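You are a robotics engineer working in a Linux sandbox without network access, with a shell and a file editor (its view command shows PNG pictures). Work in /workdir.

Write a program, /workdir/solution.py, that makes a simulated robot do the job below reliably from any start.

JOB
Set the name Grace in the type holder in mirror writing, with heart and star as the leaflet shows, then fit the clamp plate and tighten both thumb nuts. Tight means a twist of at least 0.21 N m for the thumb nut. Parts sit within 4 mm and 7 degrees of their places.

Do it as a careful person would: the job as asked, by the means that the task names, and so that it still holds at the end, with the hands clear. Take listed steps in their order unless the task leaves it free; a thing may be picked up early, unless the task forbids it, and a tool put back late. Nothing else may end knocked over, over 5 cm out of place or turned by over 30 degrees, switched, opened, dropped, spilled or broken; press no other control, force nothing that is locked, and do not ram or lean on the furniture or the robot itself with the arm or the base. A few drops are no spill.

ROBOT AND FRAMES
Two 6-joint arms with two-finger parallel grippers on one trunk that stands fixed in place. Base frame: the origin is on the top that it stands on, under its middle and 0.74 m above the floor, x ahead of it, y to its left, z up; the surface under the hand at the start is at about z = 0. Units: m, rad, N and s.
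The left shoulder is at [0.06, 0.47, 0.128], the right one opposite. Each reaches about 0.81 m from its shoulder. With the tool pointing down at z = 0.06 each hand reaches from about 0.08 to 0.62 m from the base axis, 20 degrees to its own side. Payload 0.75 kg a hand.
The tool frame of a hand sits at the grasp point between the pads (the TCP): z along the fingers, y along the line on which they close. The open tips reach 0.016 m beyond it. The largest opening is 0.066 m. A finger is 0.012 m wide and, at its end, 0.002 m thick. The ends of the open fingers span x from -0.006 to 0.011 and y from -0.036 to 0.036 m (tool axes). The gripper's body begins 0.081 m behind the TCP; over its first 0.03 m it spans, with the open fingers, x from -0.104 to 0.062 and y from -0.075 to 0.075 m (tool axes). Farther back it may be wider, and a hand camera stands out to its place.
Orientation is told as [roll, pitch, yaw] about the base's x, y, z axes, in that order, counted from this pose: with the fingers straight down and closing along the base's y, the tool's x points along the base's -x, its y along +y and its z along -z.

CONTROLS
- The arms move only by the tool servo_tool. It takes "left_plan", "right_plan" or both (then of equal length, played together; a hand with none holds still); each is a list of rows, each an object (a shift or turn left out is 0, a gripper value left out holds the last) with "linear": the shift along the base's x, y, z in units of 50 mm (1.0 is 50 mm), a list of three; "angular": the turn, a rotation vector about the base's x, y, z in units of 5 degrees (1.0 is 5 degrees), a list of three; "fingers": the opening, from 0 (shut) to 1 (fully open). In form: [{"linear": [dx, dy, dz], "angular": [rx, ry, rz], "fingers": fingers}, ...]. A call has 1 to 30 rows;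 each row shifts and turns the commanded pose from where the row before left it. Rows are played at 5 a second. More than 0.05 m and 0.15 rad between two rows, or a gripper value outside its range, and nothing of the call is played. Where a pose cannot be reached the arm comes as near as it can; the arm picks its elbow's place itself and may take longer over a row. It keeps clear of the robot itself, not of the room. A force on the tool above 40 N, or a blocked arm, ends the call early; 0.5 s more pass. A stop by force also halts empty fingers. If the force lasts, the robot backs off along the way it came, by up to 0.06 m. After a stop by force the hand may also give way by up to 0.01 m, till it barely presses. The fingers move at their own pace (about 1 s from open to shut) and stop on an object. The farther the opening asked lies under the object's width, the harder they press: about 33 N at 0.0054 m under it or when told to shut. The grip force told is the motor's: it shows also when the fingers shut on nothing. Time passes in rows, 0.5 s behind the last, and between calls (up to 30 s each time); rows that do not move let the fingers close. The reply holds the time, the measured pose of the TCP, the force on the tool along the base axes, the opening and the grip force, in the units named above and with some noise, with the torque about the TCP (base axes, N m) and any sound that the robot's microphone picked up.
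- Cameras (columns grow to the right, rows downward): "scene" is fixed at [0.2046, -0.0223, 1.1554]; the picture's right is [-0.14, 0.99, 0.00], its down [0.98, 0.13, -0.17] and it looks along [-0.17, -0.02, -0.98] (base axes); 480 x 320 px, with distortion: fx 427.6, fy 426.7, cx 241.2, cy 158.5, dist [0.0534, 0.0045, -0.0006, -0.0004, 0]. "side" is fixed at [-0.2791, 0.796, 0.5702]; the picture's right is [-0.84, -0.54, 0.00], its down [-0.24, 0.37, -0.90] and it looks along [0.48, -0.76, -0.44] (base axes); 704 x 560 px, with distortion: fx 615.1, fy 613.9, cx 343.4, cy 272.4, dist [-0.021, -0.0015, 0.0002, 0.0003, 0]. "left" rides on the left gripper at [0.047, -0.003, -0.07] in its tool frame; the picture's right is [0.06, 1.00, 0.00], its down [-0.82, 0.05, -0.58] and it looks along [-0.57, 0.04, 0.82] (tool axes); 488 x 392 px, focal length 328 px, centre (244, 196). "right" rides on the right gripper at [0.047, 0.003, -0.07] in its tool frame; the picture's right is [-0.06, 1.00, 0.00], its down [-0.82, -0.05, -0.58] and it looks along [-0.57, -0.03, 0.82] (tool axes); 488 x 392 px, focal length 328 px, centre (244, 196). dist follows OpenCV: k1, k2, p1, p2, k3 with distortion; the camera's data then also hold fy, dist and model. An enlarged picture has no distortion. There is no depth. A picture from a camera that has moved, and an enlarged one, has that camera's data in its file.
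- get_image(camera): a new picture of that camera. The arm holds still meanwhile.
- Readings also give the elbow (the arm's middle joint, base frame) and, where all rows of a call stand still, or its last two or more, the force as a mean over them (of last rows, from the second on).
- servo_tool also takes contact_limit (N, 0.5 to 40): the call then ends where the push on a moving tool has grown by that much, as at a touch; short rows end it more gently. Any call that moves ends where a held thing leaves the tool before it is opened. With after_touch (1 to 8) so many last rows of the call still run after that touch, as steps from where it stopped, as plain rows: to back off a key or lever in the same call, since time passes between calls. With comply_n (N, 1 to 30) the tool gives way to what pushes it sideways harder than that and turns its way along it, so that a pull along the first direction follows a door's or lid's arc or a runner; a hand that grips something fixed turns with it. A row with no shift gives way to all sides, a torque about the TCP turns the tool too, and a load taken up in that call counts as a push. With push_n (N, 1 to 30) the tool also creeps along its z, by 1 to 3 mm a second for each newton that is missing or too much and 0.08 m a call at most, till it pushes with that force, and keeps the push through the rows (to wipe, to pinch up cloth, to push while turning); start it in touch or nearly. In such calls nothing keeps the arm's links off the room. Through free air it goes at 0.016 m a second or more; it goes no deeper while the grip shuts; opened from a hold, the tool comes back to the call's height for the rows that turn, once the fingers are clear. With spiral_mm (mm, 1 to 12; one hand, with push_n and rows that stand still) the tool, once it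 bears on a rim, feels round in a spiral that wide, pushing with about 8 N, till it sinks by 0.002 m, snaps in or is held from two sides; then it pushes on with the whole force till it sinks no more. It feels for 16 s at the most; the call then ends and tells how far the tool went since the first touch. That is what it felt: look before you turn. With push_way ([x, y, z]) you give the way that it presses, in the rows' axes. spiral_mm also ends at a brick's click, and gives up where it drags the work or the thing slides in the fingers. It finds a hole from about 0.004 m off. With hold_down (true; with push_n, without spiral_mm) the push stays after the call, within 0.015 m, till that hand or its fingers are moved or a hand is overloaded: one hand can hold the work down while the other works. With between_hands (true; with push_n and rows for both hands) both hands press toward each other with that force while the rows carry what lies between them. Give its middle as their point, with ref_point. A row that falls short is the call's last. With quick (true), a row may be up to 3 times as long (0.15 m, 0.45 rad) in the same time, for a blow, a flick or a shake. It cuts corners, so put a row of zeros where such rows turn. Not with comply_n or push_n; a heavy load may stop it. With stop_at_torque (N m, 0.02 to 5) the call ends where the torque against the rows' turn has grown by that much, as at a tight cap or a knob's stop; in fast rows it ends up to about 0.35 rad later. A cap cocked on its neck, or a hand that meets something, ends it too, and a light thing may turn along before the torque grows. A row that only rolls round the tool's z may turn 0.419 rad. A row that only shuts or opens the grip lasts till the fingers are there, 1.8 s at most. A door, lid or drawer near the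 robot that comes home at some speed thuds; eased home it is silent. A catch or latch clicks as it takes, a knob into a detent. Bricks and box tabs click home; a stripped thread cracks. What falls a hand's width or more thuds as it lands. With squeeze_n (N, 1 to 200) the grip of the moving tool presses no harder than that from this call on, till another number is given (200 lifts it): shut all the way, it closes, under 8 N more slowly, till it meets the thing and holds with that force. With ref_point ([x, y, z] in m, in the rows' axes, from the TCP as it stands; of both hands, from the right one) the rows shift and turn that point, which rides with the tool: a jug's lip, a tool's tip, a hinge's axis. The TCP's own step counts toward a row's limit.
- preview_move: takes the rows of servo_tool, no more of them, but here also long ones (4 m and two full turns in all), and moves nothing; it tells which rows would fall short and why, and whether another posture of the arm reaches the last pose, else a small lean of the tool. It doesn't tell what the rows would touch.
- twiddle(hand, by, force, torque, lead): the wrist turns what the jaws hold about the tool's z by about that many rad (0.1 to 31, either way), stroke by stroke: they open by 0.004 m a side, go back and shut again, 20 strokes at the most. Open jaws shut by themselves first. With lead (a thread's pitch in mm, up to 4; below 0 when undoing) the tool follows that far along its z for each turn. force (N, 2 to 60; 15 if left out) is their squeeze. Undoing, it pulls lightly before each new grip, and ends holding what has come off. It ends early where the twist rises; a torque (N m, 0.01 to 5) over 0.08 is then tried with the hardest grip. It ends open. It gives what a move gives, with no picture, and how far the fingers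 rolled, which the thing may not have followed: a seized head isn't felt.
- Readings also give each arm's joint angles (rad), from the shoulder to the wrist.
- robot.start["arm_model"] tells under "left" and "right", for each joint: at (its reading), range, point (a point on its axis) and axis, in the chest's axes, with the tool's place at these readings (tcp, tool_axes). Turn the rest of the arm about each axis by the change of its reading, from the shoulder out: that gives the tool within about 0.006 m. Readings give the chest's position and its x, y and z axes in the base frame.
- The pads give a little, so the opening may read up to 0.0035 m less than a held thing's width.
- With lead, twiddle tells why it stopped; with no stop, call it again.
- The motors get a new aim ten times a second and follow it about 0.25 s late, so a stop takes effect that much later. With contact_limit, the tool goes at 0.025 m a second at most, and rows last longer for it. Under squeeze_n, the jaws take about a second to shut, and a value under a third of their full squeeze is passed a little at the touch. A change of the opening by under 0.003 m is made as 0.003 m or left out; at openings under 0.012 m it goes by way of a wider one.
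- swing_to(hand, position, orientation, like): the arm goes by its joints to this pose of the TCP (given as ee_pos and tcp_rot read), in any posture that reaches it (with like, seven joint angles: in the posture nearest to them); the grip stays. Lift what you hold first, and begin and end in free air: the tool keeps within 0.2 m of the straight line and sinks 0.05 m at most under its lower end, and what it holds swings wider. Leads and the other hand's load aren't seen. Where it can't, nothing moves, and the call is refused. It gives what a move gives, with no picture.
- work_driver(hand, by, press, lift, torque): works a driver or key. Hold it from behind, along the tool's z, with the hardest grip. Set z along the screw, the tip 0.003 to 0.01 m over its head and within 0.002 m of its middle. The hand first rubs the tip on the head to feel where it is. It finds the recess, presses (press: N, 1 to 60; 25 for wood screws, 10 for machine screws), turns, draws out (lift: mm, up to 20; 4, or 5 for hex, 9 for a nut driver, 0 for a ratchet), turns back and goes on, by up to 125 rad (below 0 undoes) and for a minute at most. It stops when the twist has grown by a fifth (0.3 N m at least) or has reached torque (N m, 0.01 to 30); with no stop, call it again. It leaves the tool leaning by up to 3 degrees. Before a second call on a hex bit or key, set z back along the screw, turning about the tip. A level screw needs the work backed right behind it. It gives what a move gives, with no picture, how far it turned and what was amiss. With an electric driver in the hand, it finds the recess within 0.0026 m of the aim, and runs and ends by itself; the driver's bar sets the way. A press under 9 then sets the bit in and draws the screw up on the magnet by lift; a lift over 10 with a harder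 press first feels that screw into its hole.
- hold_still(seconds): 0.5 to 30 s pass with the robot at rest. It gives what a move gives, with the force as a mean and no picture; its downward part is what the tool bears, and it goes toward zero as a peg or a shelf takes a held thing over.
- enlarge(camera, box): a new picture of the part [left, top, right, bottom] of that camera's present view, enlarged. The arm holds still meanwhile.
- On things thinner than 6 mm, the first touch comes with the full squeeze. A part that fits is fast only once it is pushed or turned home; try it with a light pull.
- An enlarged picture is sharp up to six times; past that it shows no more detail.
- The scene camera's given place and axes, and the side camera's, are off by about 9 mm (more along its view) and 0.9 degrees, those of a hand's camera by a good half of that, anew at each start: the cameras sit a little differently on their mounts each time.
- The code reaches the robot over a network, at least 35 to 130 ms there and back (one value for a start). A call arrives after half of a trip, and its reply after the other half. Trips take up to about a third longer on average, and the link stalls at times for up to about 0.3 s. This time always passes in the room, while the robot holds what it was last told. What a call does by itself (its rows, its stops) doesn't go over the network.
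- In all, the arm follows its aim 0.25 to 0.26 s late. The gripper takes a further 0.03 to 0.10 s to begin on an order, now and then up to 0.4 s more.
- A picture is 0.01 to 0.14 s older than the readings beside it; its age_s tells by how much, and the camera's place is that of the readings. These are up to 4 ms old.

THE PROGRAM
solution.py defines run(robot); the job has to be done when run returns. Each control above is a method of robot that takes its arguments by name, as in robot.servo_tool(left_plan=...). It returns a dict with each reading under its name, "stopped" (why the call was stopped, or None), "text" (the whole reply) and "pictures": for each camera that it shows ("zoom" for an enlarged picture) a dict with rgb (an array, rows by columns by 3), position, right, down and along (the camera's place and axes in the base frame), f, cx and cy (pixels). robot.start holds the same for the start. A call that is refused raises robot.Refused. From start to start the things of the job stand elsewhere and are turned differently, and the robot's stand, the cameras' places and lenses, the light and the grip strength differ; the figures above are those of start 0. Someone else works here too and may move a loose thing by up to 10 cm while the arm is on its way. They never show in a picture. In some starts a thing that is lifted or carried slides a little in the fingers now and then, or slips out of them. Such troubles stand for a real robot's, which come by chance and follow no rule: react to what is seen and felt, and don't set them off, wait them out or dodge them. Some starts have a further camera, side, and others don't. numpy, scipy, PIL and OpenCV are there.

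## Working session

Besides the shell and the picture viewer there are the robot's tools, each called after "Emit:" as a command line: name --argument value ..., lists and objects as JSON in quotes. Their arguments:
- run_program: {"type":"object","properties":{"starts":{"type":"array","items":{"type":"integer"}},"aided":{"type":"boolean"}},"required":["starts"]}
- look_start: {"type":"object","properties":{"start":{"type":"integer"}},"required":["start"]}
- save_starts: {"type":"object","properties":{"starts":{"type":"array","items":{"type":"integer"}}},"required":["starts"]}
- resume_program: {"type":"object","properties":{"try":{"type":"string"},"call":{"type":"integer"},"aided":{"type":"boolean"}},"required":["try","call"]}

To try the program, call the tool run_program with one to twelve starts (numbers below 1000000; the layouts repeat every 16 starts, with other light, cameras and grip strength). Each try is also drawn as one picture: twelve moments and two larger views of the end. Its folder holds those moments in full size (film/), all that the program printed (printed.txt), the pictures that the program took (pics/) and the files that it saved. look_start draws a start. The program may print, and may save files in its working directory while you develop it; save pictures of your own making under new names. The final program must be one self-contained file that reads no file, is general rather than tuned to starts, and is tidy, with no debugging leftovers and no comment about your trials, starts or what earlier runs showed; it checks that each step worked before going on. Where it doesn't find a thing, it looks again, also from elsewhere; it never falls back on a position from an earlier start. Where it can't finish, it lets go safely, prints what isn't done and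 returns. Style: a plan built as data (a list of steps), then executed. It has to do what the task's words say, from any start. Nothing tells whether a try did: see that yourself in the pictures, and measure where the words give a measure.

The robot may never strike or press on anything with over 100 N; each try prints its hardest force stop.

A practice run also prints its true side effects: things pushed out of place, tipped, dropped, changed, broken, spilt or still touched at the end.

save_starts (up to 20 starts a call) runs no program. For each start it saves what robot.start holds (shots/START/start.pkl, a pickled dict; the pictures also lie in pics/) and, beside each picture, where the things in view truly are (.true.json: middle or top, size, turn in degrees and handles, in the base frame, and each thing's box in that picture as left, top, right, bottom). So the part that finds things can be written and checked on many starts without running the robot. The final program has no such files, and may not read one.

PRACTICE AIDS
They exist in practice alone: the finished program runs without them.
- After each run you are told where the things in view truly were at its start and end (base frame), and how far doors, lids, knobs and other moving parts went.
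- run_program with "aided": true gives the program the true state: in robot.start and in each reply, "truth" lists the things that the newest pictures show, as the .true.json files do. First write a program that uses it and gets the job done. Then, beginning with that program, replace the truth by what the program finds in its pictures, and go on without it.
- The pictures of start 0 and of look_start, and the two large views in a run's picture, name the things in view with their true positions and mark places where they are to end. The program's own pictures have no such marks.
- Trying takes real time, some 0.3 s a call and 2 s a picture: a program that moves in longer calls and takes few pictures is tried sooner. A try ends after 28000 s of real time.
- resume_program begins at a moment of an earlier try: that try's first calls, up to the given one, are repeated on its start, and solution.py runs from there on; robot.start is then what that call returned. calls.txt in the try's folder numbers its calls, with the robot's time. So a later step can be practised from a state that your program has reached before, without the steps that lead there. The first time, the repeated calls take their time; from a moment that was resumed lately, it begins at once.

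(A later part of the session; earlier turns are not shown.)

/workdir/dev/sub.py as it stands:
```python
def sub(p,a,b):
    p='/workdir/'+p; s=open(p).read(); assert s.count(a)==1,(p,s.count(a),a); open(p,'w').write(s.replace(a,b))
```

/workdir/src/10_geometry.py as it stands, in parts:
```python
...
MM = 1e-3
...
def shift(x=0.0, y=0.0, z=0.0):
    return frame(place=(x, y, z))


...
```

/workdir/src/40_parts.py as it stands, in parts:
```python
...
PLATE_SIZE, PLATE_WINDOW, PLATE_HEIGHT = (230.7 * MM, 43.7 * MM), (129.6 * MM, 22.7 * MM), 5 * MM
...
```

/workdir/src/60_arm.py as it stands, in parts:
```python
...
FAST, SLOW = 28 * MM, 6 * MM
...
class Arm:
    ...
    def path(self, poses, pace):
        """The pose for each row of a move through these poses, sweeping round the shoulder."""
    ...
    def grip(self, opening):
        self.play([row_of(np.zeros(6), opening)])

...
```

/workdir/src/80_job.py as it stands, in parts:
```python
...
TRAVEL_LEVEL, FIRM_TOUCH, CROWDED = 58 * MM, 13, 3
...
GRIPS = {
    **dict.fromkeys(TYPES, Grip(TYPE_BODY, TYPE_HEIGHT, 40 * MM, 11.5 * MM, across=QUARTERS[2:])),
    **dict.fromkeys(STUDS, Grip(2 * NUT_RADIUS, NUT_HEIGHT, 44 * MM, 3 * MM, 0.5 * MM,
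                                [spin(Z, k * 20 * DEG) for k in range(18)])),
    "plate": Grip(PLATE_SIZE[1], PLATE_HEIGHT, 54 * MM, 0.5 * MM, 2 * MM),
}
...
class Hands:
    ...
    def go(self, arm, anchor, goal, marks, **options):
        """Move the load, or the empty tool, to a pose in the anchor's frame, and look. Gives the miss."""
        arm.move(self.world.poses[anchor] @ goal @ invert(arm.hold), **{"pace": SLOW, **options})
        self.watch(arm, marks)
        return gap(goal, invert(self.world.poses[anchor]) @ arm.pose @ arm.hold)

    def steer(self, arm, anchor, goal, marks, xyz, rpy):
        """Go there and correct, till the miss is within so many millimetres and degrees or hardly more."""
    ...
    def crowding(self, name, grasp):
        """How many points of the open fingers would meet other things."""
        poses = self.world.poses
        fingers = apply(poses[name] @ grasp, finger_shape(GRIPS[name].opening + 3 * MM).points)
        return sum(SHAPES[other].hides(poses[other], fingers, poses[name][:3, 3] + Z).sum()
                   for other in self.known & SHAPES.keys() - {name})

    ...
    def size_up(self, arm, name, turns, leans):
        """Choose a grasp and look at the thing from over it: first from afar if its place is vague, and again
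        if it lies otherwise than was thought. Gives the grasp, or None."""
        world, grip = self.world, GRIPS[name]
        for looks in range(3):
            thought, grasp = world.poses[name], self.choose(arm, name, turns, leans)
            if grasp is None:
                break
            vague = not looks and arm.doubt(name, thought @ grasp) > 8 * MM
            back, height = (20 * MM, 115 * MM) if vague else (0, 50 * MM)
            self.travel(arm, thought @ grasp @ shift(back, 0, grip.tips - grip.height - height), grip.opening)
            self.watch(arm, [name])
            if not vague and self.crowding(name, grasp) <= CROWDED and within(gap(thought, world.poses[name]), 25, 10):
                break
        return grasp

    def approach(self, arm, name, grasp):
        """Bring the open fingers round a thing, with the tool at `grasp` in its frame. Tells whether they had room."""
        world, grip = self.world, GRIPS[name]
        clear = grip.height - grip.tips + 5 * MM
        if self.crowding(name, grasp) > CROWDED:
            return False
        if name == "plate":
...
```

```bash
cd /workdir && cat > tmp/fix_a.py <<'EOF'
import sys; sys.path.insert(0, "dev")
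from sub import sub
sub("src/80_job.py", '''        world, grip = self.world, GRIPS[name]
        clear = grip.height - grip.tips + 5 * MM
        if self.crowding(name, grasp) > CROWDED:
            return False
        if name == "plate":
            self.steer(arm, name, grasp @ shift(z=-clear), [name], (2, 2, 3), 2)
            for opening in (grip.opening, grip.width + 3 * MM):
                arm.grip(opening)
                overhang = abs(world.poses[name][2, 1]) * (opening - grip.width + 3 * MM) / 2
                miss = self.go(arm, name, grasp @ shift(z=0.5 * MM - overhang), [name], pace=SLOW / 2, touching=True)
                if miss[2] > PLATE_HEIGHT:
                    return False
            return True
        with suppress(Blocked):
            self.steer(arm, name, grasp @ shift(z=-clear), [name], (2, 2, 3), 2)
            self.steer(arm, name, grasp, [name], 1.2, 1.5)
            return True
        return False
''', '''        world, grip = self.world, GRIPS[name]
        if self.crowding(name, grasp) > CROWDED:
            return False
        try:
            self.steer(arm, name, grasp @ shift(z=grip.tips - grip.height - 5 * MM), [name], (2, 2, 3), 2)
            if name != "plate":
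                self.steer(arm, name, grasp, [name], 1.2, 1.5)
                return True
        except Blocked:
            return False
        for opening in (grip.opening, grip.width + 3 * MM):
            arm.grip(opening)
            overhang = abs(world.poses[name][2, 1]) * (opening - grip.width + 3 * MM) / 2
            miss = self.go(arm, name, grasp @ shift(z=0.5 * MM - overhang), [name], pace=SLOW / 2, touching=True)
            if miss[2] > PLATE_HEIGHT:
                return False
        return True
''')
EOF
python3 tmp/fix_a.py && awk 'length>120' src/*.py; ./build.sh && cat src/10_geometry.py src/20_shapes.py
```

```text
1718 solution.py
"""Sets the name Grace, with heart and star, in the type holder, fits the clamp plate and tightens both thumb nuts.

The fixed camera finds the things on the table. The hand cameras then lay edge models on them, and one filter keeps
the things' poses together with the errors of the arms. PLAN, at the end, lists the steps; each one checks its own
result and is tried again after trouble. Lengths are in metres, angles in radians."""

import math
from collections import defaultdict, namedtuple
from contextlib import suppress
from itertools import product

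import cv2
import numpy as np
from scipy.linalg import block_diag
from scipy.spatial.transform import Rotation

MM = 1e-3
DEG = math.pi / 180
X, Y, Z = np.eye(3)


# ------------------------------------------------------------------ poses (4 x 4 matrices)

def frame(turn=np.eye(3), place=(0, 0, 0)):
    pose = np.eye(4)
    pose[:3, :3], pose[:3, 3] = turn, place
    return pose


def shift(x=0.0, y=0.0, z=0.0):
    return frame(place=(x, y, z))


def spin(axis, angle):
    return frame(Rotation.from_rotvec(np.multiply(axis, angle)).as_matrix())


def level(place, yaw):
    """The pose of something that stands upright."""
    return shift(*place) @ spin(Z, yaw)


def twist(step):
    """The pose made of a shift and a rotation vector."""
    return frame(Rotation.from_rotvec(step[3:]).as_matrix(), step[:3])


def untwist(pose):
    return np.r_[pose[:3, 3], Rotation.from_matrix(pose[:3, :3]).as_rotvec()]


def invert(pose):
    return frame(pose[:3, :3].T, -pose[:3, :3].T @ pose[:3, 3])


def apply(pose, points):
    return np.asarray(points) @ pose[:3, :3].T + pose[:3, 3]


def gap(start, end):
    """Shift and rotation vector from one pose to another, along the outer axes."""
    return np.r_[end[:3, 3] - start[:3, 3], Rotation.from_matrix(end[:3, :3] @ start[:3, :3].T).as_rotvec()]


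def apart(one, other):
    return math.dist(one[:3, 3], other[:3, 3])


def moved(pose, step):
    """The pose after a shift and a turn along the outer axes."""
    return frame(Rotation.from_rotvec(step[3:]).as_matrix() @ pose[:3, :3], pose[:3, 3] + step[:3])


def squared(axes):
    """The rotation matrix nearest to these three axes."""
    u, _, v = np.linalg.svd(np.transpose(axes))
    return u @ v


def yaw_of(pose):
    return math.atan2(pose[1, 0], pose[0, 0])


def unit(vectors):
    return vectors / (np.linalg.norm(vectors, axis=-1, keepdims=True) + 1e-12)


def spread(xyz, rpy):
    """The covariance of a pose, from standard deviations in millimetres and degrees."""
    return np.diag(np.r_[np.multiply(xyz, MM) * np.ones(3), np.multiply(rpy, DEG) * np.ones(3)] ** 2)


# ------------------------------------------------------------------ edge models

# An edge is a row of sample points. Each holds its place, the normals of the two faces that meet there, the mix
# of colours that rises across it toward the second normal (zero: any change), and whether it shows only as outline.
ANY, DARK, BRIGHT = np.zeros(3), np.ones(3) / 1.7, -np.ones(3) / 1.7
BRASS, GLYPH, INLAY, NAVY = np.array([(-0.4, -0.4, 0.8), (0, 0, -1), (0.8, 0.6, 0), (0.8, 0.45, -0.4)])


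def edge(start, end, first, second, tone, outline, pitch):
    count = max(1, round(math.dist(start, end) / pitch))
    places = np.linspace(start, end, 2 * count + 1)[1::2]
    return np.c_[places, np.tile(np.r_[first, second, tone, outline], (count, 1))]


def sides_of(polygon):
    """Ends and outward normal of each side of a counter-clockwise polygon."""
    for a, b in zip(polygon, np.roll(polygon, -1, axis=0)):
        yield a, b, unit(np.array([b[1] - a[1], a[0] - b[0], 0]))


def rim(polygon, z, tone, pitch, outline=False, face=Z):
    """The edges round a level face."""
    return np.vstack([edge((*a, z), (*b, z), face, out, tone, outline, pitch) for a, b, out in sides_of(polygon)])


def uprights(polygon, low, high, tone, pitch):
    """The upright edges at a polygon's corners."""
    sides = list(sides_of(polygon))
    return np.vstack([edge((*a, low), (*a, high), before[2], out, tone, True, pitch)
                      for before, (a, _, out) in zip(np.roll(np.array(sides, object), 1, axis=0), sides)])


def prism(polygon, low, high, tone, pitch):
    """The outline of an upright prism."""
    return np.vstack([rim(polygon, high, tone, pitch, True), rim(polygon, low, tone, pitch, True, -Z),
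                      uprights(polygon, low, high, tone, pitch)])


def oblong(length, width):
    return np.array([(-1, -1), (1, -1), (1, 1), (-1, 1)]) * (length / 2, width / 2)


def ring(radius, x=0.0, corners=24):
    angles = np.arange(corners) * 2 * math.pi / corners
    return np.c_[x + radius * np.cos(angles), radius * np.sin(angles)]


def block(length, width, low, high, x=0.0, y=0.0):
    return np.array([(x - length / 2, y - width / 2, low), (x + length / 2, y + width / 2, high)])


def walls(outer, inner, low, high):
    """Four blocks round an oblong opening."""
    end, side = (outer[0] - inner[0]) / 2, (outer[1] - inner[1]) / 2
    return ([block(end, outer[1], low, high, x=s * (inner[0] + end) / 2) for s in (-1, 1)]
            + [block(outer[0], side, low, high, y=s * (inner[1] + side) / 2) for s in (-1, 1)])


class Shape:
    """A thing's edges and solid blocks, which lie at `rest` in its own frame.
    `top` is the level at which it is searched for, `enough` the share of its edges by which it is recognised."""

    def __init__(self, edges, blocks=(), top=0.0, grain=MM, rest=np.eye(4), enough=0.55):
        table = np.vstack(edges)
        self.points, self.tone, self.outline = apply(rest, table[:, :3]), table[:, 9:12], table[:, 12] > 0
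        self.first, self.second = (table[:, i:i + 3] @ rest[:3, :3].T for i in (3, 6))
        self.ways = unit(np.cross(self.first, self.second))
        self.blocks, self.top, self.grain, self.rest = np.reshape(blocks, (-1, 2, 3)), top, grain, rest
        self.radius, self.enough = np.linalg.norm(self.points[:, :2], axis=1).max(), enough

    def hides(self, pose, points, eye=(0, 0, 0)):
        """Which points lie behind the thing, or in it, when it has this pose."""
        points, eye = (apply(invert(pose @ self.rest), each) for each in (points, eye))
        ray = np.where(abs(eye - points) < 1e-9, 1e-9, eye - points)[:, None]
        low, high = ((self.blocks[:, side] + inset * MM - points[:, None]) / ray
                     for side, inset in enumerate((0.15, -0.15)))
        enter, leave = np.minimum(low, high).max(2), np.maximum(low, high).min(2)
        return ((enter < leave) & (leave > 0) & (enter < 1)).any(1)

    def visible(self, eye):
        """The indices of the edge points that show from the eye."""
        ray = eye - self.points
        one, two = (self.first * ray).sum(1) > 0, (self.second * ray).sum(1) > 0
        index = np.flatnonzero(np.where(self.outline, one != two, one | two))
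        return index[~self.hides(np.eye(4), self.points[index], eye)]


def tipped(points, angle):
    """The pose of a thing made of these points that is turned about its y and touches the ground."""
    return shift(z=-apply(spin(Y, angle), points)[:, 2].min()) @ spin(Y, angle)
```

```bash
cd /workdir && cat src/30_vision.py src/40_parts.py
```

```text
# ------------------------------------------------------------------ pictures

# A shape's pose, the share and the count of its edge points that were found, and how firmly they fix that pose.
Fit = namedtuple("Fit", "pose share count information")
FAINTEST_EDGE = 0.018
BACKWARD = cv2.WARP_INVERSE_MAP | cv2.INTER_LINEAR


class View:
    """One picture as a pinhole camera. Poses given to it are in that camera's frame."""

    def __init__(self, shot):
        self.rgb, self.focal = shot["rgb"], shot["f"]
        self.centre = np.array([shot["cx"], shot["cy"]]) - 0.5
        if "dist" in shot:
            lens = [np.array([[shot["f"], 0, self.centre[0]], [0, f, self.centre[1]], [0, 0, 1]])
                    for f in (shot["fy"], shot["f"])]
            self.rgb = cv2.undistort(self.rgb, lens[0], np.array(shot["dist"], float), None, lens[1])
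        self.told = frame(squared([shot["right"], shot["down"], shot["along"]]), shot["position"])
        self.image = cv2.GaussianBlur(self.rgb.astype(np.float32), (0, 0), 0.8)
        self.clear = np.zeros(self.rgb.shape[:2], np.uint8)
        self.clear[3:-3, 3:-3] = 1

    def project(self, points):
        return points[..., :2] / np.maximum(points[..., 2:], 5 * MM) * self.focal + self.centre

    def blank(self, points):
        """Leave out the part of the picture that a convex body covers."""
        hull = cv2.convexHull(np.clip(self.project(points), -2e4, 2e4).astype(np.int32))
        cv2.fillConvexPoly(self.clear, hull, 0)
        cv2.polylines(self.clear, [hull], True, 0, 7)

    def sample(self, pixels):
        pixels = np.clip(pixels, -9, 9999).astype(np.float32)
        return cv2.remap(self.image, pixels[..., 0], pixels[..., 1], cv2.INTER_LINEAR)

    def shows(self, pixels):
        cells = np.clip(np.round(pixels), 0, np.array(self.clear.shape[::-1]) - 1).astype(int)
        return self.clear[cells[..., 1], cells[..., 0]] > 0

    def trace(self, shape, pose, screens=()):
        """Index, pixel and outward normal of each edge point of the shape that this picture should show."""
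        eye = invert(pose)[:3, 3]
        index = shape.visible(eye)
        points = apply(pose, shape.points[index])
        keep = self.shows(self.project(points))
        for other, place in screens:
            keep &= ~other.hides(place, points)
        index, points = index[keep], points[keep]
        across = np.cross(shape.points[index] - eye, shape.ways[index])
        across *= np.sign((across * shape.second[index]).sum(1))[:, None]
        return index, self.project(points), unit((across @ pose[:3, :3].T)[:, :2])

    def edges_near(self, pixels, normals, tones, reach):
        """How far along each normal the clearest edge lies, and its strength."""
        steps = np.arange(-reach - 1, reach + 1.1, 0.5)
        line = pixels[:, None] + normals[:, None] * steps[:, None]
        aside = normals[:, None, ::-1] * (1.5, -1.5)
        colours = sum(self.sample(line + k * aside) for k in (-1, 0, 1)) / 3
        rise = colours[:, 2:] - colours[:, :-2]
        strength = np.where(tones.any(1)[:, None], np.einsum("ijk,ik->ij", rise, tones), np.linalg.norm(rise, axis=2))
        strength = strength / (colours.mean((1, 2))[:, None] + 40) * self.shows(line[:, 1:-1])
        before, peak, after = strength[:, :-2], strength[:, 1:-1], strength[:, 2:]
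        merit = np.sqrt(np.maximum(peak, 0)) * (peak >= before) * (peak >= after)
        best = np.arange(len(pixels)), (merit * np.exp(-0.5 * (steps[2:-2] / reach) ** 2)).argmax(1)
        bend = np.minimum(before[best] - 2 * peak[best] + after[best], -1e-9)
        return steps[2:-2][best[1]] + np.clip((before[best] - after[best]) / bend / 4, -0.5, 0.5), merit[best] ** 2

    def flatten(self, plane, size, grain):
        """The picture as it lies on the xy plane of a frame, and where it is clear."""
        corner = plane @ shift(*(1 - np.array(size)) / 2 * grain)
        rays = np.c_[corner[:3, :2] * grain, corner[:3, 3]]
        onto = np.r_[self.focal * rays[:2] + np.outer(self.centre, rays[2]), rays[2:]]
        ahead = np.add.outer(rays[2, 1] * np.arange(size[1]), rays[2, 0] * np.arange(size[0])) > -rays[2, 2]
        blur = 0.4 * grain * self.focal / np.linalg.norm(plane[:3, 3])
        image = cv2.GaussianBlur(self.image, (0, 0), blur) if blur > 0.7 else self.image
        return (cv2.warpPerspective(image, onto, size, flags=BACKWARD),
                (cv2.warpPerspective(self.clear, onto, size, flags=cv2.WARP_INVERSE_MAP) > 0) & ahead)


def fit(shape, view, guess, doubt, screens=(), reach=1.5 * MM, start=None):
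    """Lay the shape's edges on those of the picture. `doubt` is the guess's covariance along the shape's own axes;
    `screens` are (shape, pose) pairs of things that may stand in front; `reach` is how far off the start may be."""
    pose, firmness = guess if start is None else start, np.linalg.inv(doubt)
    for stage in (1, 0.6, 0.35, 0.2, 0.1, 0):
        index, pixels, normals = view.trace(shape, pose, screens)
        if len(index) < 12:
            return Fit(guess, 0.0, 0, np.zeros((6, 6)))
        own = shape.points[index]
        span = np.clip(stage * reach * view.focal / np.median(apply(pose, own)[:, 2]), 2, 30)
        offset, strength = view.edges_near(pixels, normals, shape.tone[index], round(span))
        lines = (normals * (pixels - view.centre)).sum(1) + offset
        weight = (strength > FAINTEST_EDGE) * np.minimum(strength / (4 * FAINTEST_EDGE), 1)
        for narrowing in (1, 0.6, 0.4, 0.3):
            points = apply(pose, own)
            along = (normals * points[:, :2]).sum(1) * view.focal / points[:, 2]
            slope = np.c_[normals * view.focal, -along] / points[:, 2:] @ pose[:3, :3]
            slope, miss = np.c_[slope, np.cross(own, slope)], lines - along
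            trust = weight / (1 + (miss / (narrowing * span)) ** 2) ** 2 * min(1, 100 / len(own)) / (span / 2) ** 2
            information = slope.T * trust @ slope
            pull = slope.T @ (trust * miss) - firmness @ untwist(invert(guess) @ pose)
            pose = pose @ twist(np.linalg.solve(information + firmness, pull))
    count = int(((abs(miss) < 1) & (weight > 0)).sum())
    return Fit(pose, count / len(index), count, information)


def edge_maps(colours, clear):
    """Direction of the edges in a flattened picture: as rise of brightness, and doubled for edges of any kind."""
    gx, gy = (cv2.Sobel(np.log(colours + 20), cv2.CV_32F, *order) / 8 for order in ((1, 0), (0, 1)))
    rise = np.dstack([gx.mean(2), gy.mean(2)])
    doubled = np.dstack([(gx * gx - gy * gy).mean(2), (2 * gx * gy).mean(2)])
    maps = np.dstack([rise / (np.linalg.norm(rise, axis=2, keepdims=True) + 0.04),
                      doubled / (np.linalg.norm(doubled, axis=2, keepdims=True) + 0.02 ** 2)])
    return maps * cv2.erode(clear.astype(np.uint8), np.ones((3, 3), np.uint8))[..., None]


def search(shape, view, guess, radius, variants, screens=(), keep=4):
    """The poses that match best when the variants of the guess slide over its plane by up to the radius."""
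    plane = guess @ shift(z=shape.top)
    half = math.ceil(1.15 * shape.radius / shape.grain)
    slide = math.ceil(radius / shape.grain)
    maps = edge_maps(*view.flatten(plane, (2 * (half + slide) + 1,) * 2, shape.grain))
    eye, peaks = invert(plane)[:3, 3], []
    for pose in variants:
        index = shape.visible(invert(pose)[:3, 3])
        index = index[shape.points[index, 2] > shape.top - 0.3 * shape.radius]
        for other, place in screens:
            index = index[~other.hides(place, apply(pose, shape.points[index]))]
        onto = invert(plane) @ pose
        rays = apply(onto, shape.points[index]) - eye
        across = np.cross(rays, shape.ways[index] @ onto[:3, :3].T)
        nx, ny = unit(across[:, :2] * np.sign((across * (shape.second[index] @ onto[:3, :3].T)).sum(1))[:, None]).T
        sign = np.sign(shape.tone[index].sum(1))
        marks = np.c_[sign * nx, sign * ny, (sign == 0) * (nx * nx - ny * ny), (sign == 0) * 2 * nx * ny]
        cells = np.round((eye - rays * eye[2] / rays[:, 2:])[:, :2] / shape.grain).astype(int) + half
        inside = ((cells >= 0) & (cells <= 2 * half)).all(1)
        stencil = np.zeros((2 * half + 1, 2 * half + 1, 4), np.float32)
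        np.add.at(stencil, (cells[inside, 1], cells[inside, 0]), marks[inside] / max(len(index), 1))
        scores = cv2.matchTemplate(maps, cv2.GaussianBlur(stencil, (0, 0), 0.7), cv2.TM_CCORR)
        for _ in range(2):
            _, score, _, cell = cv2.minMaxLoc(scores)
            peaks.append((score, plane @ shift(*(np.subtract(cell, slide) * shape.grain)) @ onto))
            cv2.circle(scores, cell, 4, -1, -1)
    return sorted(peaks, key=lambda peak: -peak[0])[:keep]


def variants_of(shape, guess, turn, roll, rise):
    """The guess turned about its z and its x, and moved along the line of sight, by up to these amounts."""
    def steps(limit, step):
        count = math.ceil(limit / step - 0.5)
        return np.linspace(-limit, limit, 2 * count + 1) if count > 0 else [0.0]
    fineness = 2.2 * shape.grain / shape.radius
    top = apply(guess, shape.top * Z)
    return [shift(*(unit(top) * depth)) @ guess @ spin(Z, yaw) @ spin(X, tilt) for yaw in steps(turn, fineness)
            for tilt in steps(roll, 13 * DEG) for depth in steps(rise, 2 * fineness * np.linalg.norm(top))]


def locate(shape, view, guess, doubt, screens=()):
    """The best fit of the shape anywhere that the doubt about the guess allows."""
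    sigma = np.sqrt(np.diag(doubt))
    radius, reach = 3 * np.linalg.norm(sigma[:3]) / 1.4, 2.5 * shape.grain
    if radius <= reach:
        return fit(shape, view, guess, doubt, screens, radius)
    variants = variants_of(shape, guess, min(2.5 * sigma[5], math.pi), 2 * sigma[3], 2 * sigma[2])
    starts = [guess] + [pose for _, pose in search(shape, view, guess, radius, variants, screens)]
    fits = [fit(shape, view, guess, doubt, screens, reach, start) for start in starts]
    fits += [fit(shape, view, guess, doubt, screens, reach, found.pose) for found in fits if found.share > 0.4]
    return max(fits, key=lambda found: found.count)


# ------------------------------------------------------------------ the parts

# Each type's face seen from above, in tenths of a millimetre: the outline, then its holes.
GLYPHS = {
    "A": "-16,82 -68,-67 -70,-69 -80,-72 -80,-81 -16,-82 -13,-79 -15,-72 -31,-69 -17,-30 -15,-28 37,-28 40,-29 "
         "52,-69 34,-72 34,-82 42,-82 80,-82 80,-72 69,-69 68,-66 16,81 / 10,54 13,51 33,-10 34,-14 -10,-14 "
         "-12,-12",
    "B": "66,82 -18,82 -36,77 -46,70 -51,64 -55,52 -55,33 -46,16 -30,6 -43,3 -58,-6 -65,-21 -66,-35 -64,-51 "
         "-59,-61 -49,-72 -36,-78 -16,-82 66,-80 66,-74 65,-71 50,-68 48,66 49,69 65,72 66,75 / 13,-2 15,-8 "
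         "15,-65 11,-67 -17,-67 -25,-60 -30,-50 -32,-29 -29,-17 -24,-9 -13,-2 / -10,67 -1,68 14,68 15,14 13,12 "
         "-4,12 -11,14 -16,18 -20,26 -21,43 -19,59",
    "C": "-64,75 -67,71 -67,38 -65,35 -56,35 -54,59 -39,66 -17,69 0,66 12,60 21,50 28,33 30,17 31,-10 28,-31 "
         "21,-49 8,-62 -6,-68 -29,-68 -50,-61 -55,-56 -59,-32 -61,-30 -69,-31 -69,-71 -54,-76 -35,-80 -4,-82 "
         "21,-77 41,-67 59,-48 69,-20 69,9 66,27 62,41 53,56 37,71 10,81 -25,82",
    "E": "-54,81 -54,43 -52,40 -45,40 -41,65 -38,67 9,68 12,66 12,9 -22,9 -26,25 -35,26 -36,-24 -26,-24 -23,-7 "
         "10,-6 12,-65 10,-68 -45,-67 -47,-64 -53,-36 -62,-36 -61,-80 -59,-82 61,-82 62,-78 62,-72 45,-69 "
         "45,67 62,72 62,80 60,82",
    "G": "-57,73 -57,70 -58,36 -48,36 -45,55 -42,59 -22,68 1,69 15,65 22,60 29,53 36,37 40,18 40,-11 35,-38 "
         "25,-56 13,-65 0,-68 -14,-68 -28,-64 -28,-22 -28,-19 -12,-16 -10,-14 -11,-7 -76,-6 -76,-16 -62,-19 "
         "-62,-71 -34,-79 5,-82 29,-78 50,-67 65,-49 73,-30 75,-14 76,3 73,26 68,41 59,57 40,73 17,81 0,82 "
         "-25,81",
    "K": "82,80 11,82 11,75 13,72 28,69 30,7 -33,68 -22,73 -22,81 -70,81 -70,72 -54,70 -15,31 -7,22 -69,-68 "
         "-82,-72 -82,-81 -35,-82 11,-13 18,-4 30,-15 29,-67 9,-72 9,-82 82,-82 82,-72 65,-69 64,-65 63,68 "
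         "66,69 82,72",
    "R": "73,82 -6,82 -24,77 -39,68 -47,54 -50,40 -49,22 -42,3 -24,-10 -58,-69 -73,-72 -73,-81 -29,-82 5,-17 "
         "8,-13 21,-12 24,-14 24,-67 22,-69 7,-72 6,-80 9,-82 72,-82 72,-72 57,-69 56,67 58,69 72,72 / -8,65 "
         "3,68 22,68 24,66 24,3 21,1 -2,2 -10,7 -15,13 -18,29 -18,47 -15,58",
    "heart": "55,82 33,82 29,81 10,69 0,51 -2,53 -11,69 -30,82 -55,81 -71,69 -77,63 -85,38 -76,10 -57,-14 -12,-59 "
             "0,-79 13,-57 56,-15 77,9 85,39 77,65",
    "star": "-89,20 -87,17 -40,-21 -56,-83 0,-50 55,-82 56,-79 41,-21 89,18 25,25 1,81 -2,78 -25,25",
}
TYPE_FOOT, TYPE_BODY, TYPE_SHOULDER, TYPE_NECK, TYPE_HEIGHT = np.multiply((26, 20.8, 7, 21.2, 23), MM)
HOLDER_SIZE, HOLDER_LEVEL = (231 * MM, 48.4 * MM), 26 * MM
SLOT_SIZE, SLOT_DEPTH = (127 * MM, 27.5 * MM), 8 * MM
STUD_OFFSET, STUD_RADIUS, STUD_HEIGHT = 97.5 * MM, 3 * MM, 16 * MM
PLATE_SIZE, PLATE_WINDOW, PLATE_HEIGHT = (230.7 * MM, 43.7 * MM), (129.6 * MM, 22.7 * MM), 5 * MM
NUT_RADIUS, HUB_RADIUS, NUT_HUB, NUT_HEIGHT = np.multiply((14, 8, 5, 16), MM)
CASE_FLOOR, FINGER_TIP = 5 * MM, 16.75 * MM


def type_shape(glyph):
    """Origin under the foot, x along the row, y toward the top of the letter."""
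    loops = [np.array([corner.split(",") for corner in loop.split()], float) * MM / 10 for loop in glyph.split("/")]
    width = np.ptp(loops[0][:, 0]) + 2.6 * MM
    foot, body = oblong(width, TYPE_FOOT), oblong(width, TYPE_BODY)
    feet = prism(foot, 0, TYPE_SHOULDER, BRASS, MM)
    edges = [rim(loop, TYPE_HEIGHT, GLYPH, MM) for loop in loops]
    edges += [rim(oblong(width - 1.2 * MM, TYPE_BODY - 1.2 * MM), TYPE_NECK, INLAY, MM),
              uprights(body, TYPE_SHOULDER, TYPE_NECK, BRASS, MM),
              feet[(feet[:, 2] < TYPE_SHOULDER) | (abs(feet[:, 1]) > TYPE_BODY / 2)]]
    shape = Shape(edges, [block(width, TYPE_FOOT, 0, TYPE_SHOULDER), block(width, TYPE_BODY, 0, TYPE_NECK)],
                  TYPE_HEIGHT, 0.6 * MM)
    shape.width, shape.loops = width, loops
    return shape


def holder_shape():
    """Origin in the middle of the top face, x toward the handle."""
    edges = [rim(oblong(*HOLDER_SIZE), 0, ANY, 2 * MM), rim(oblong(*SLOT_SIZE)[::-1], 0, ANY, 1.5 * MM)]
    for x in (-STUD_OFFSET, STUD_OFFSET):
        edges.append(uprights(ring(STUD_RADIUS, x), MM, STUD_HEIGHT - MM, ANY, MM))
    cradle = [block(258 * MM, 76 * MM, -HOLDER_LEVEL, -20 * MM), block(244 * MM, 61 * MM, -20 * MM, -10 * MM)]
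    handle = block(125 * MM, 22 * MM, -20 * MM, -MM, x=178 * MM)
    return Shape(edges, walls(HOLDER_SIZE, SLOT_SIZE, -20 * MM, 0) + cradle + [handle], 0, 1.5 * MM)


def plate_shape():
    """Origin in the middle of the lower face, x along its length."""
    sill = rim(oblong(*PLATE_WINDOW)[::-1], 0, NAVY, 2 * MM, True, -Z)
    sides, ends = (prism(oblong(*PLATE_SIZE), 0, PLATE_HEIGHT, NAVY, pitch) for pitch in (2 * MM, MM))
    edges = [sides, ends[abs(ends[:, 6]) > 0.5], sill[abs(sill[:, 1]) < 10 * MM],
             rim(oblong(*PLATE_WINDOW)[::-1], PLATE_HEIGHT, ANY, 2 * MM)]
    edges += [rim(ring(3.7 * MM, x, 12)[::-1], PLATE_HEIGHT, ANY, 2 * MM) for x in (-STUD_OFFSET, STUD_OFFSET)]
    return Shape(edges, walls(PLATE_SIZE, PLATE_WINDOW, 0, PLATE_HEIGHT), PLATE_HEIGHT, 1.5 * MM, enough=0.48)


def nut_drawing():
    """A nut's edges and blocks. Origin under the hub."""
    low, high, chamfer, core = NUT_HUB, NUT_HEIGHT, 0.7 * MM, 26.6 * MM
    lobes = ring(1, corners=36) * np.tile([[NUT_RADIUS], [NUT_RADIUS - chamfer]], (18, 1))
    edges = [rim(lobes, high - chamfer, -GLYPH, MM, True), rim(lobes, low + chamfer, ANY, MM, True, -Z),
             uprights(ring(NUT_RADIUS - chamfer / 2), low + chamfer, high - chamfer, ANY, MM),
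             rim(ring(3.3 * MM)[::-1], high, BRIGHT, MM)]
    blocks = [block(core * math.cos(angle), core * math.sin(angle), low, high) for angle in (0.3, 0.62, 0.95, 1.27)]
    return edges, blocks


def fallen_shape(edges, blocks, middle, turn, angle):
    """A thing that was turned about its z and has tipped toward -x. Origin on the ground under the point of its axis
    that lies at `middle`."""
    rest, points = spin(Z, turn) @ shift(z=-middle), np.vstack(edges)[:, :3]
    rest = tipped(apply(rest, points), -angle) @ rest
    return Shape(edges, blocks, apply(rest, points)[:, 2].max() / 2, 0.7 * MM, rest, enough=0.45)


def fallen_type(shape, turn, angle):
    foot, body = oblong(shape.width, TYPE_FOOT), oblong(shape.width, TYPE_BODY)
    feet = prism(foot, 0, TYPE_SHOULDER, BRASS, MM)
    edges = [rim(body, TYPE_NECK, ANY, MM, True), uprights(body, TYPE_SHOULDER, TYPE_NECK, BRASS, MM),
             feet[(feet[:, 2] < TYPE_SHOULDER) | (abs(feet[:, 1]) > TYPE_BODY / 2)]]
    return fallen_shape(edges, shape.blocks, 16 * MM, turn, angle)


def fallen_nut(angle):
    edges, blocks = nut_drawing()
    edges += [rim(ring(HUB_RADIUS), 0, ANY, MM, face=-Z), uprights(ring(HUB_RADIUS), 0, NUT_HUB, ANY, MM),
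              rim(ring(3.3 * MM)[::-1], 0, BRIGHT, MM, face=-Z)]
    return fallen_shape(edges, blocks + [block(10 * MM, 10 * MM, 0, NUT_HUB)], 10.5 * MM, 0, angle)


def stud_shape():
    """What shows of a stud above the plate. Origin at its foot."""
    edges = [uprights(ring(STUD_RADIUS), PLATE_HEIGHT + MM, STUD_HEIGHT - 4 * MM, BRIGHT, 0.3 * MM),
             rim(ring(2 * MM), STUD_HEIGHT, ANY, MM)]
    return Shape(edges, (), STUD_HEIGHT, 0.5 * MM)


def finger_shape(opening):
    """The outline of both fingers as their own camera sees it, in the tool's frame."""
    eye, edges = np.array([47, 0, -70]) * MM, []
    for side in (-1, 1):
        for start, end, outward, pitch in (((7, 0, 16.75), (-1, 0, 16.75), -side * Y, 0.5),
                                           ((-3, 0.25, 14.3), (-24.2, 6.15, -44), -side * Y, 2),
                                           ((8.5, 4.2, 12.4), (14.1, 15.9, -15), X + Z, 1.5)):
            a, b = (np.multiply(point, (MM, side * MM, MM)) + side * opening / 2 * Y for point in (start, end))
            normal = unit(np.cross(b - a, eye - a))
            facing = np.cross(normal, unit(b - a))
            edges.append(edge(a, b, facing * np.sign(facing @ (eye - a)), normal * np.sign(normal @ outward),
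                              DARK, False, pitch * MM))
    return Shape(edges)


def finger_bodies(opening):
    """Corners of the convex bodies that make up the fingers, in the tool's frame."""
    blade = [(7.9, 0, 17), (-2.1, 0, 17), (8.3, 3.8, 13.4), (-24, 6, -44), (18, 24, -34), (-24, 30, -44), (18, 6, -40)]
    root = [(x, y, z) for x in (-10, 23) for y in (5, 45) for z in (-37, -50)]
    return [np.multiply(body, (MM, side * MM, MM)) + side * opening / 2 * Y
            for side in (-1, 1) for body in (blade, root)]


TYPES = {name: type_shape(glyph) for name, glyph in GLYPHS.items()}
HOLDER, PLATE, NUT, STUD = holder_shape(), plate_shape(), Shape(*nut_drawing(), NUT_HEIGHT, 0.8 * MM), stud_shape()
```

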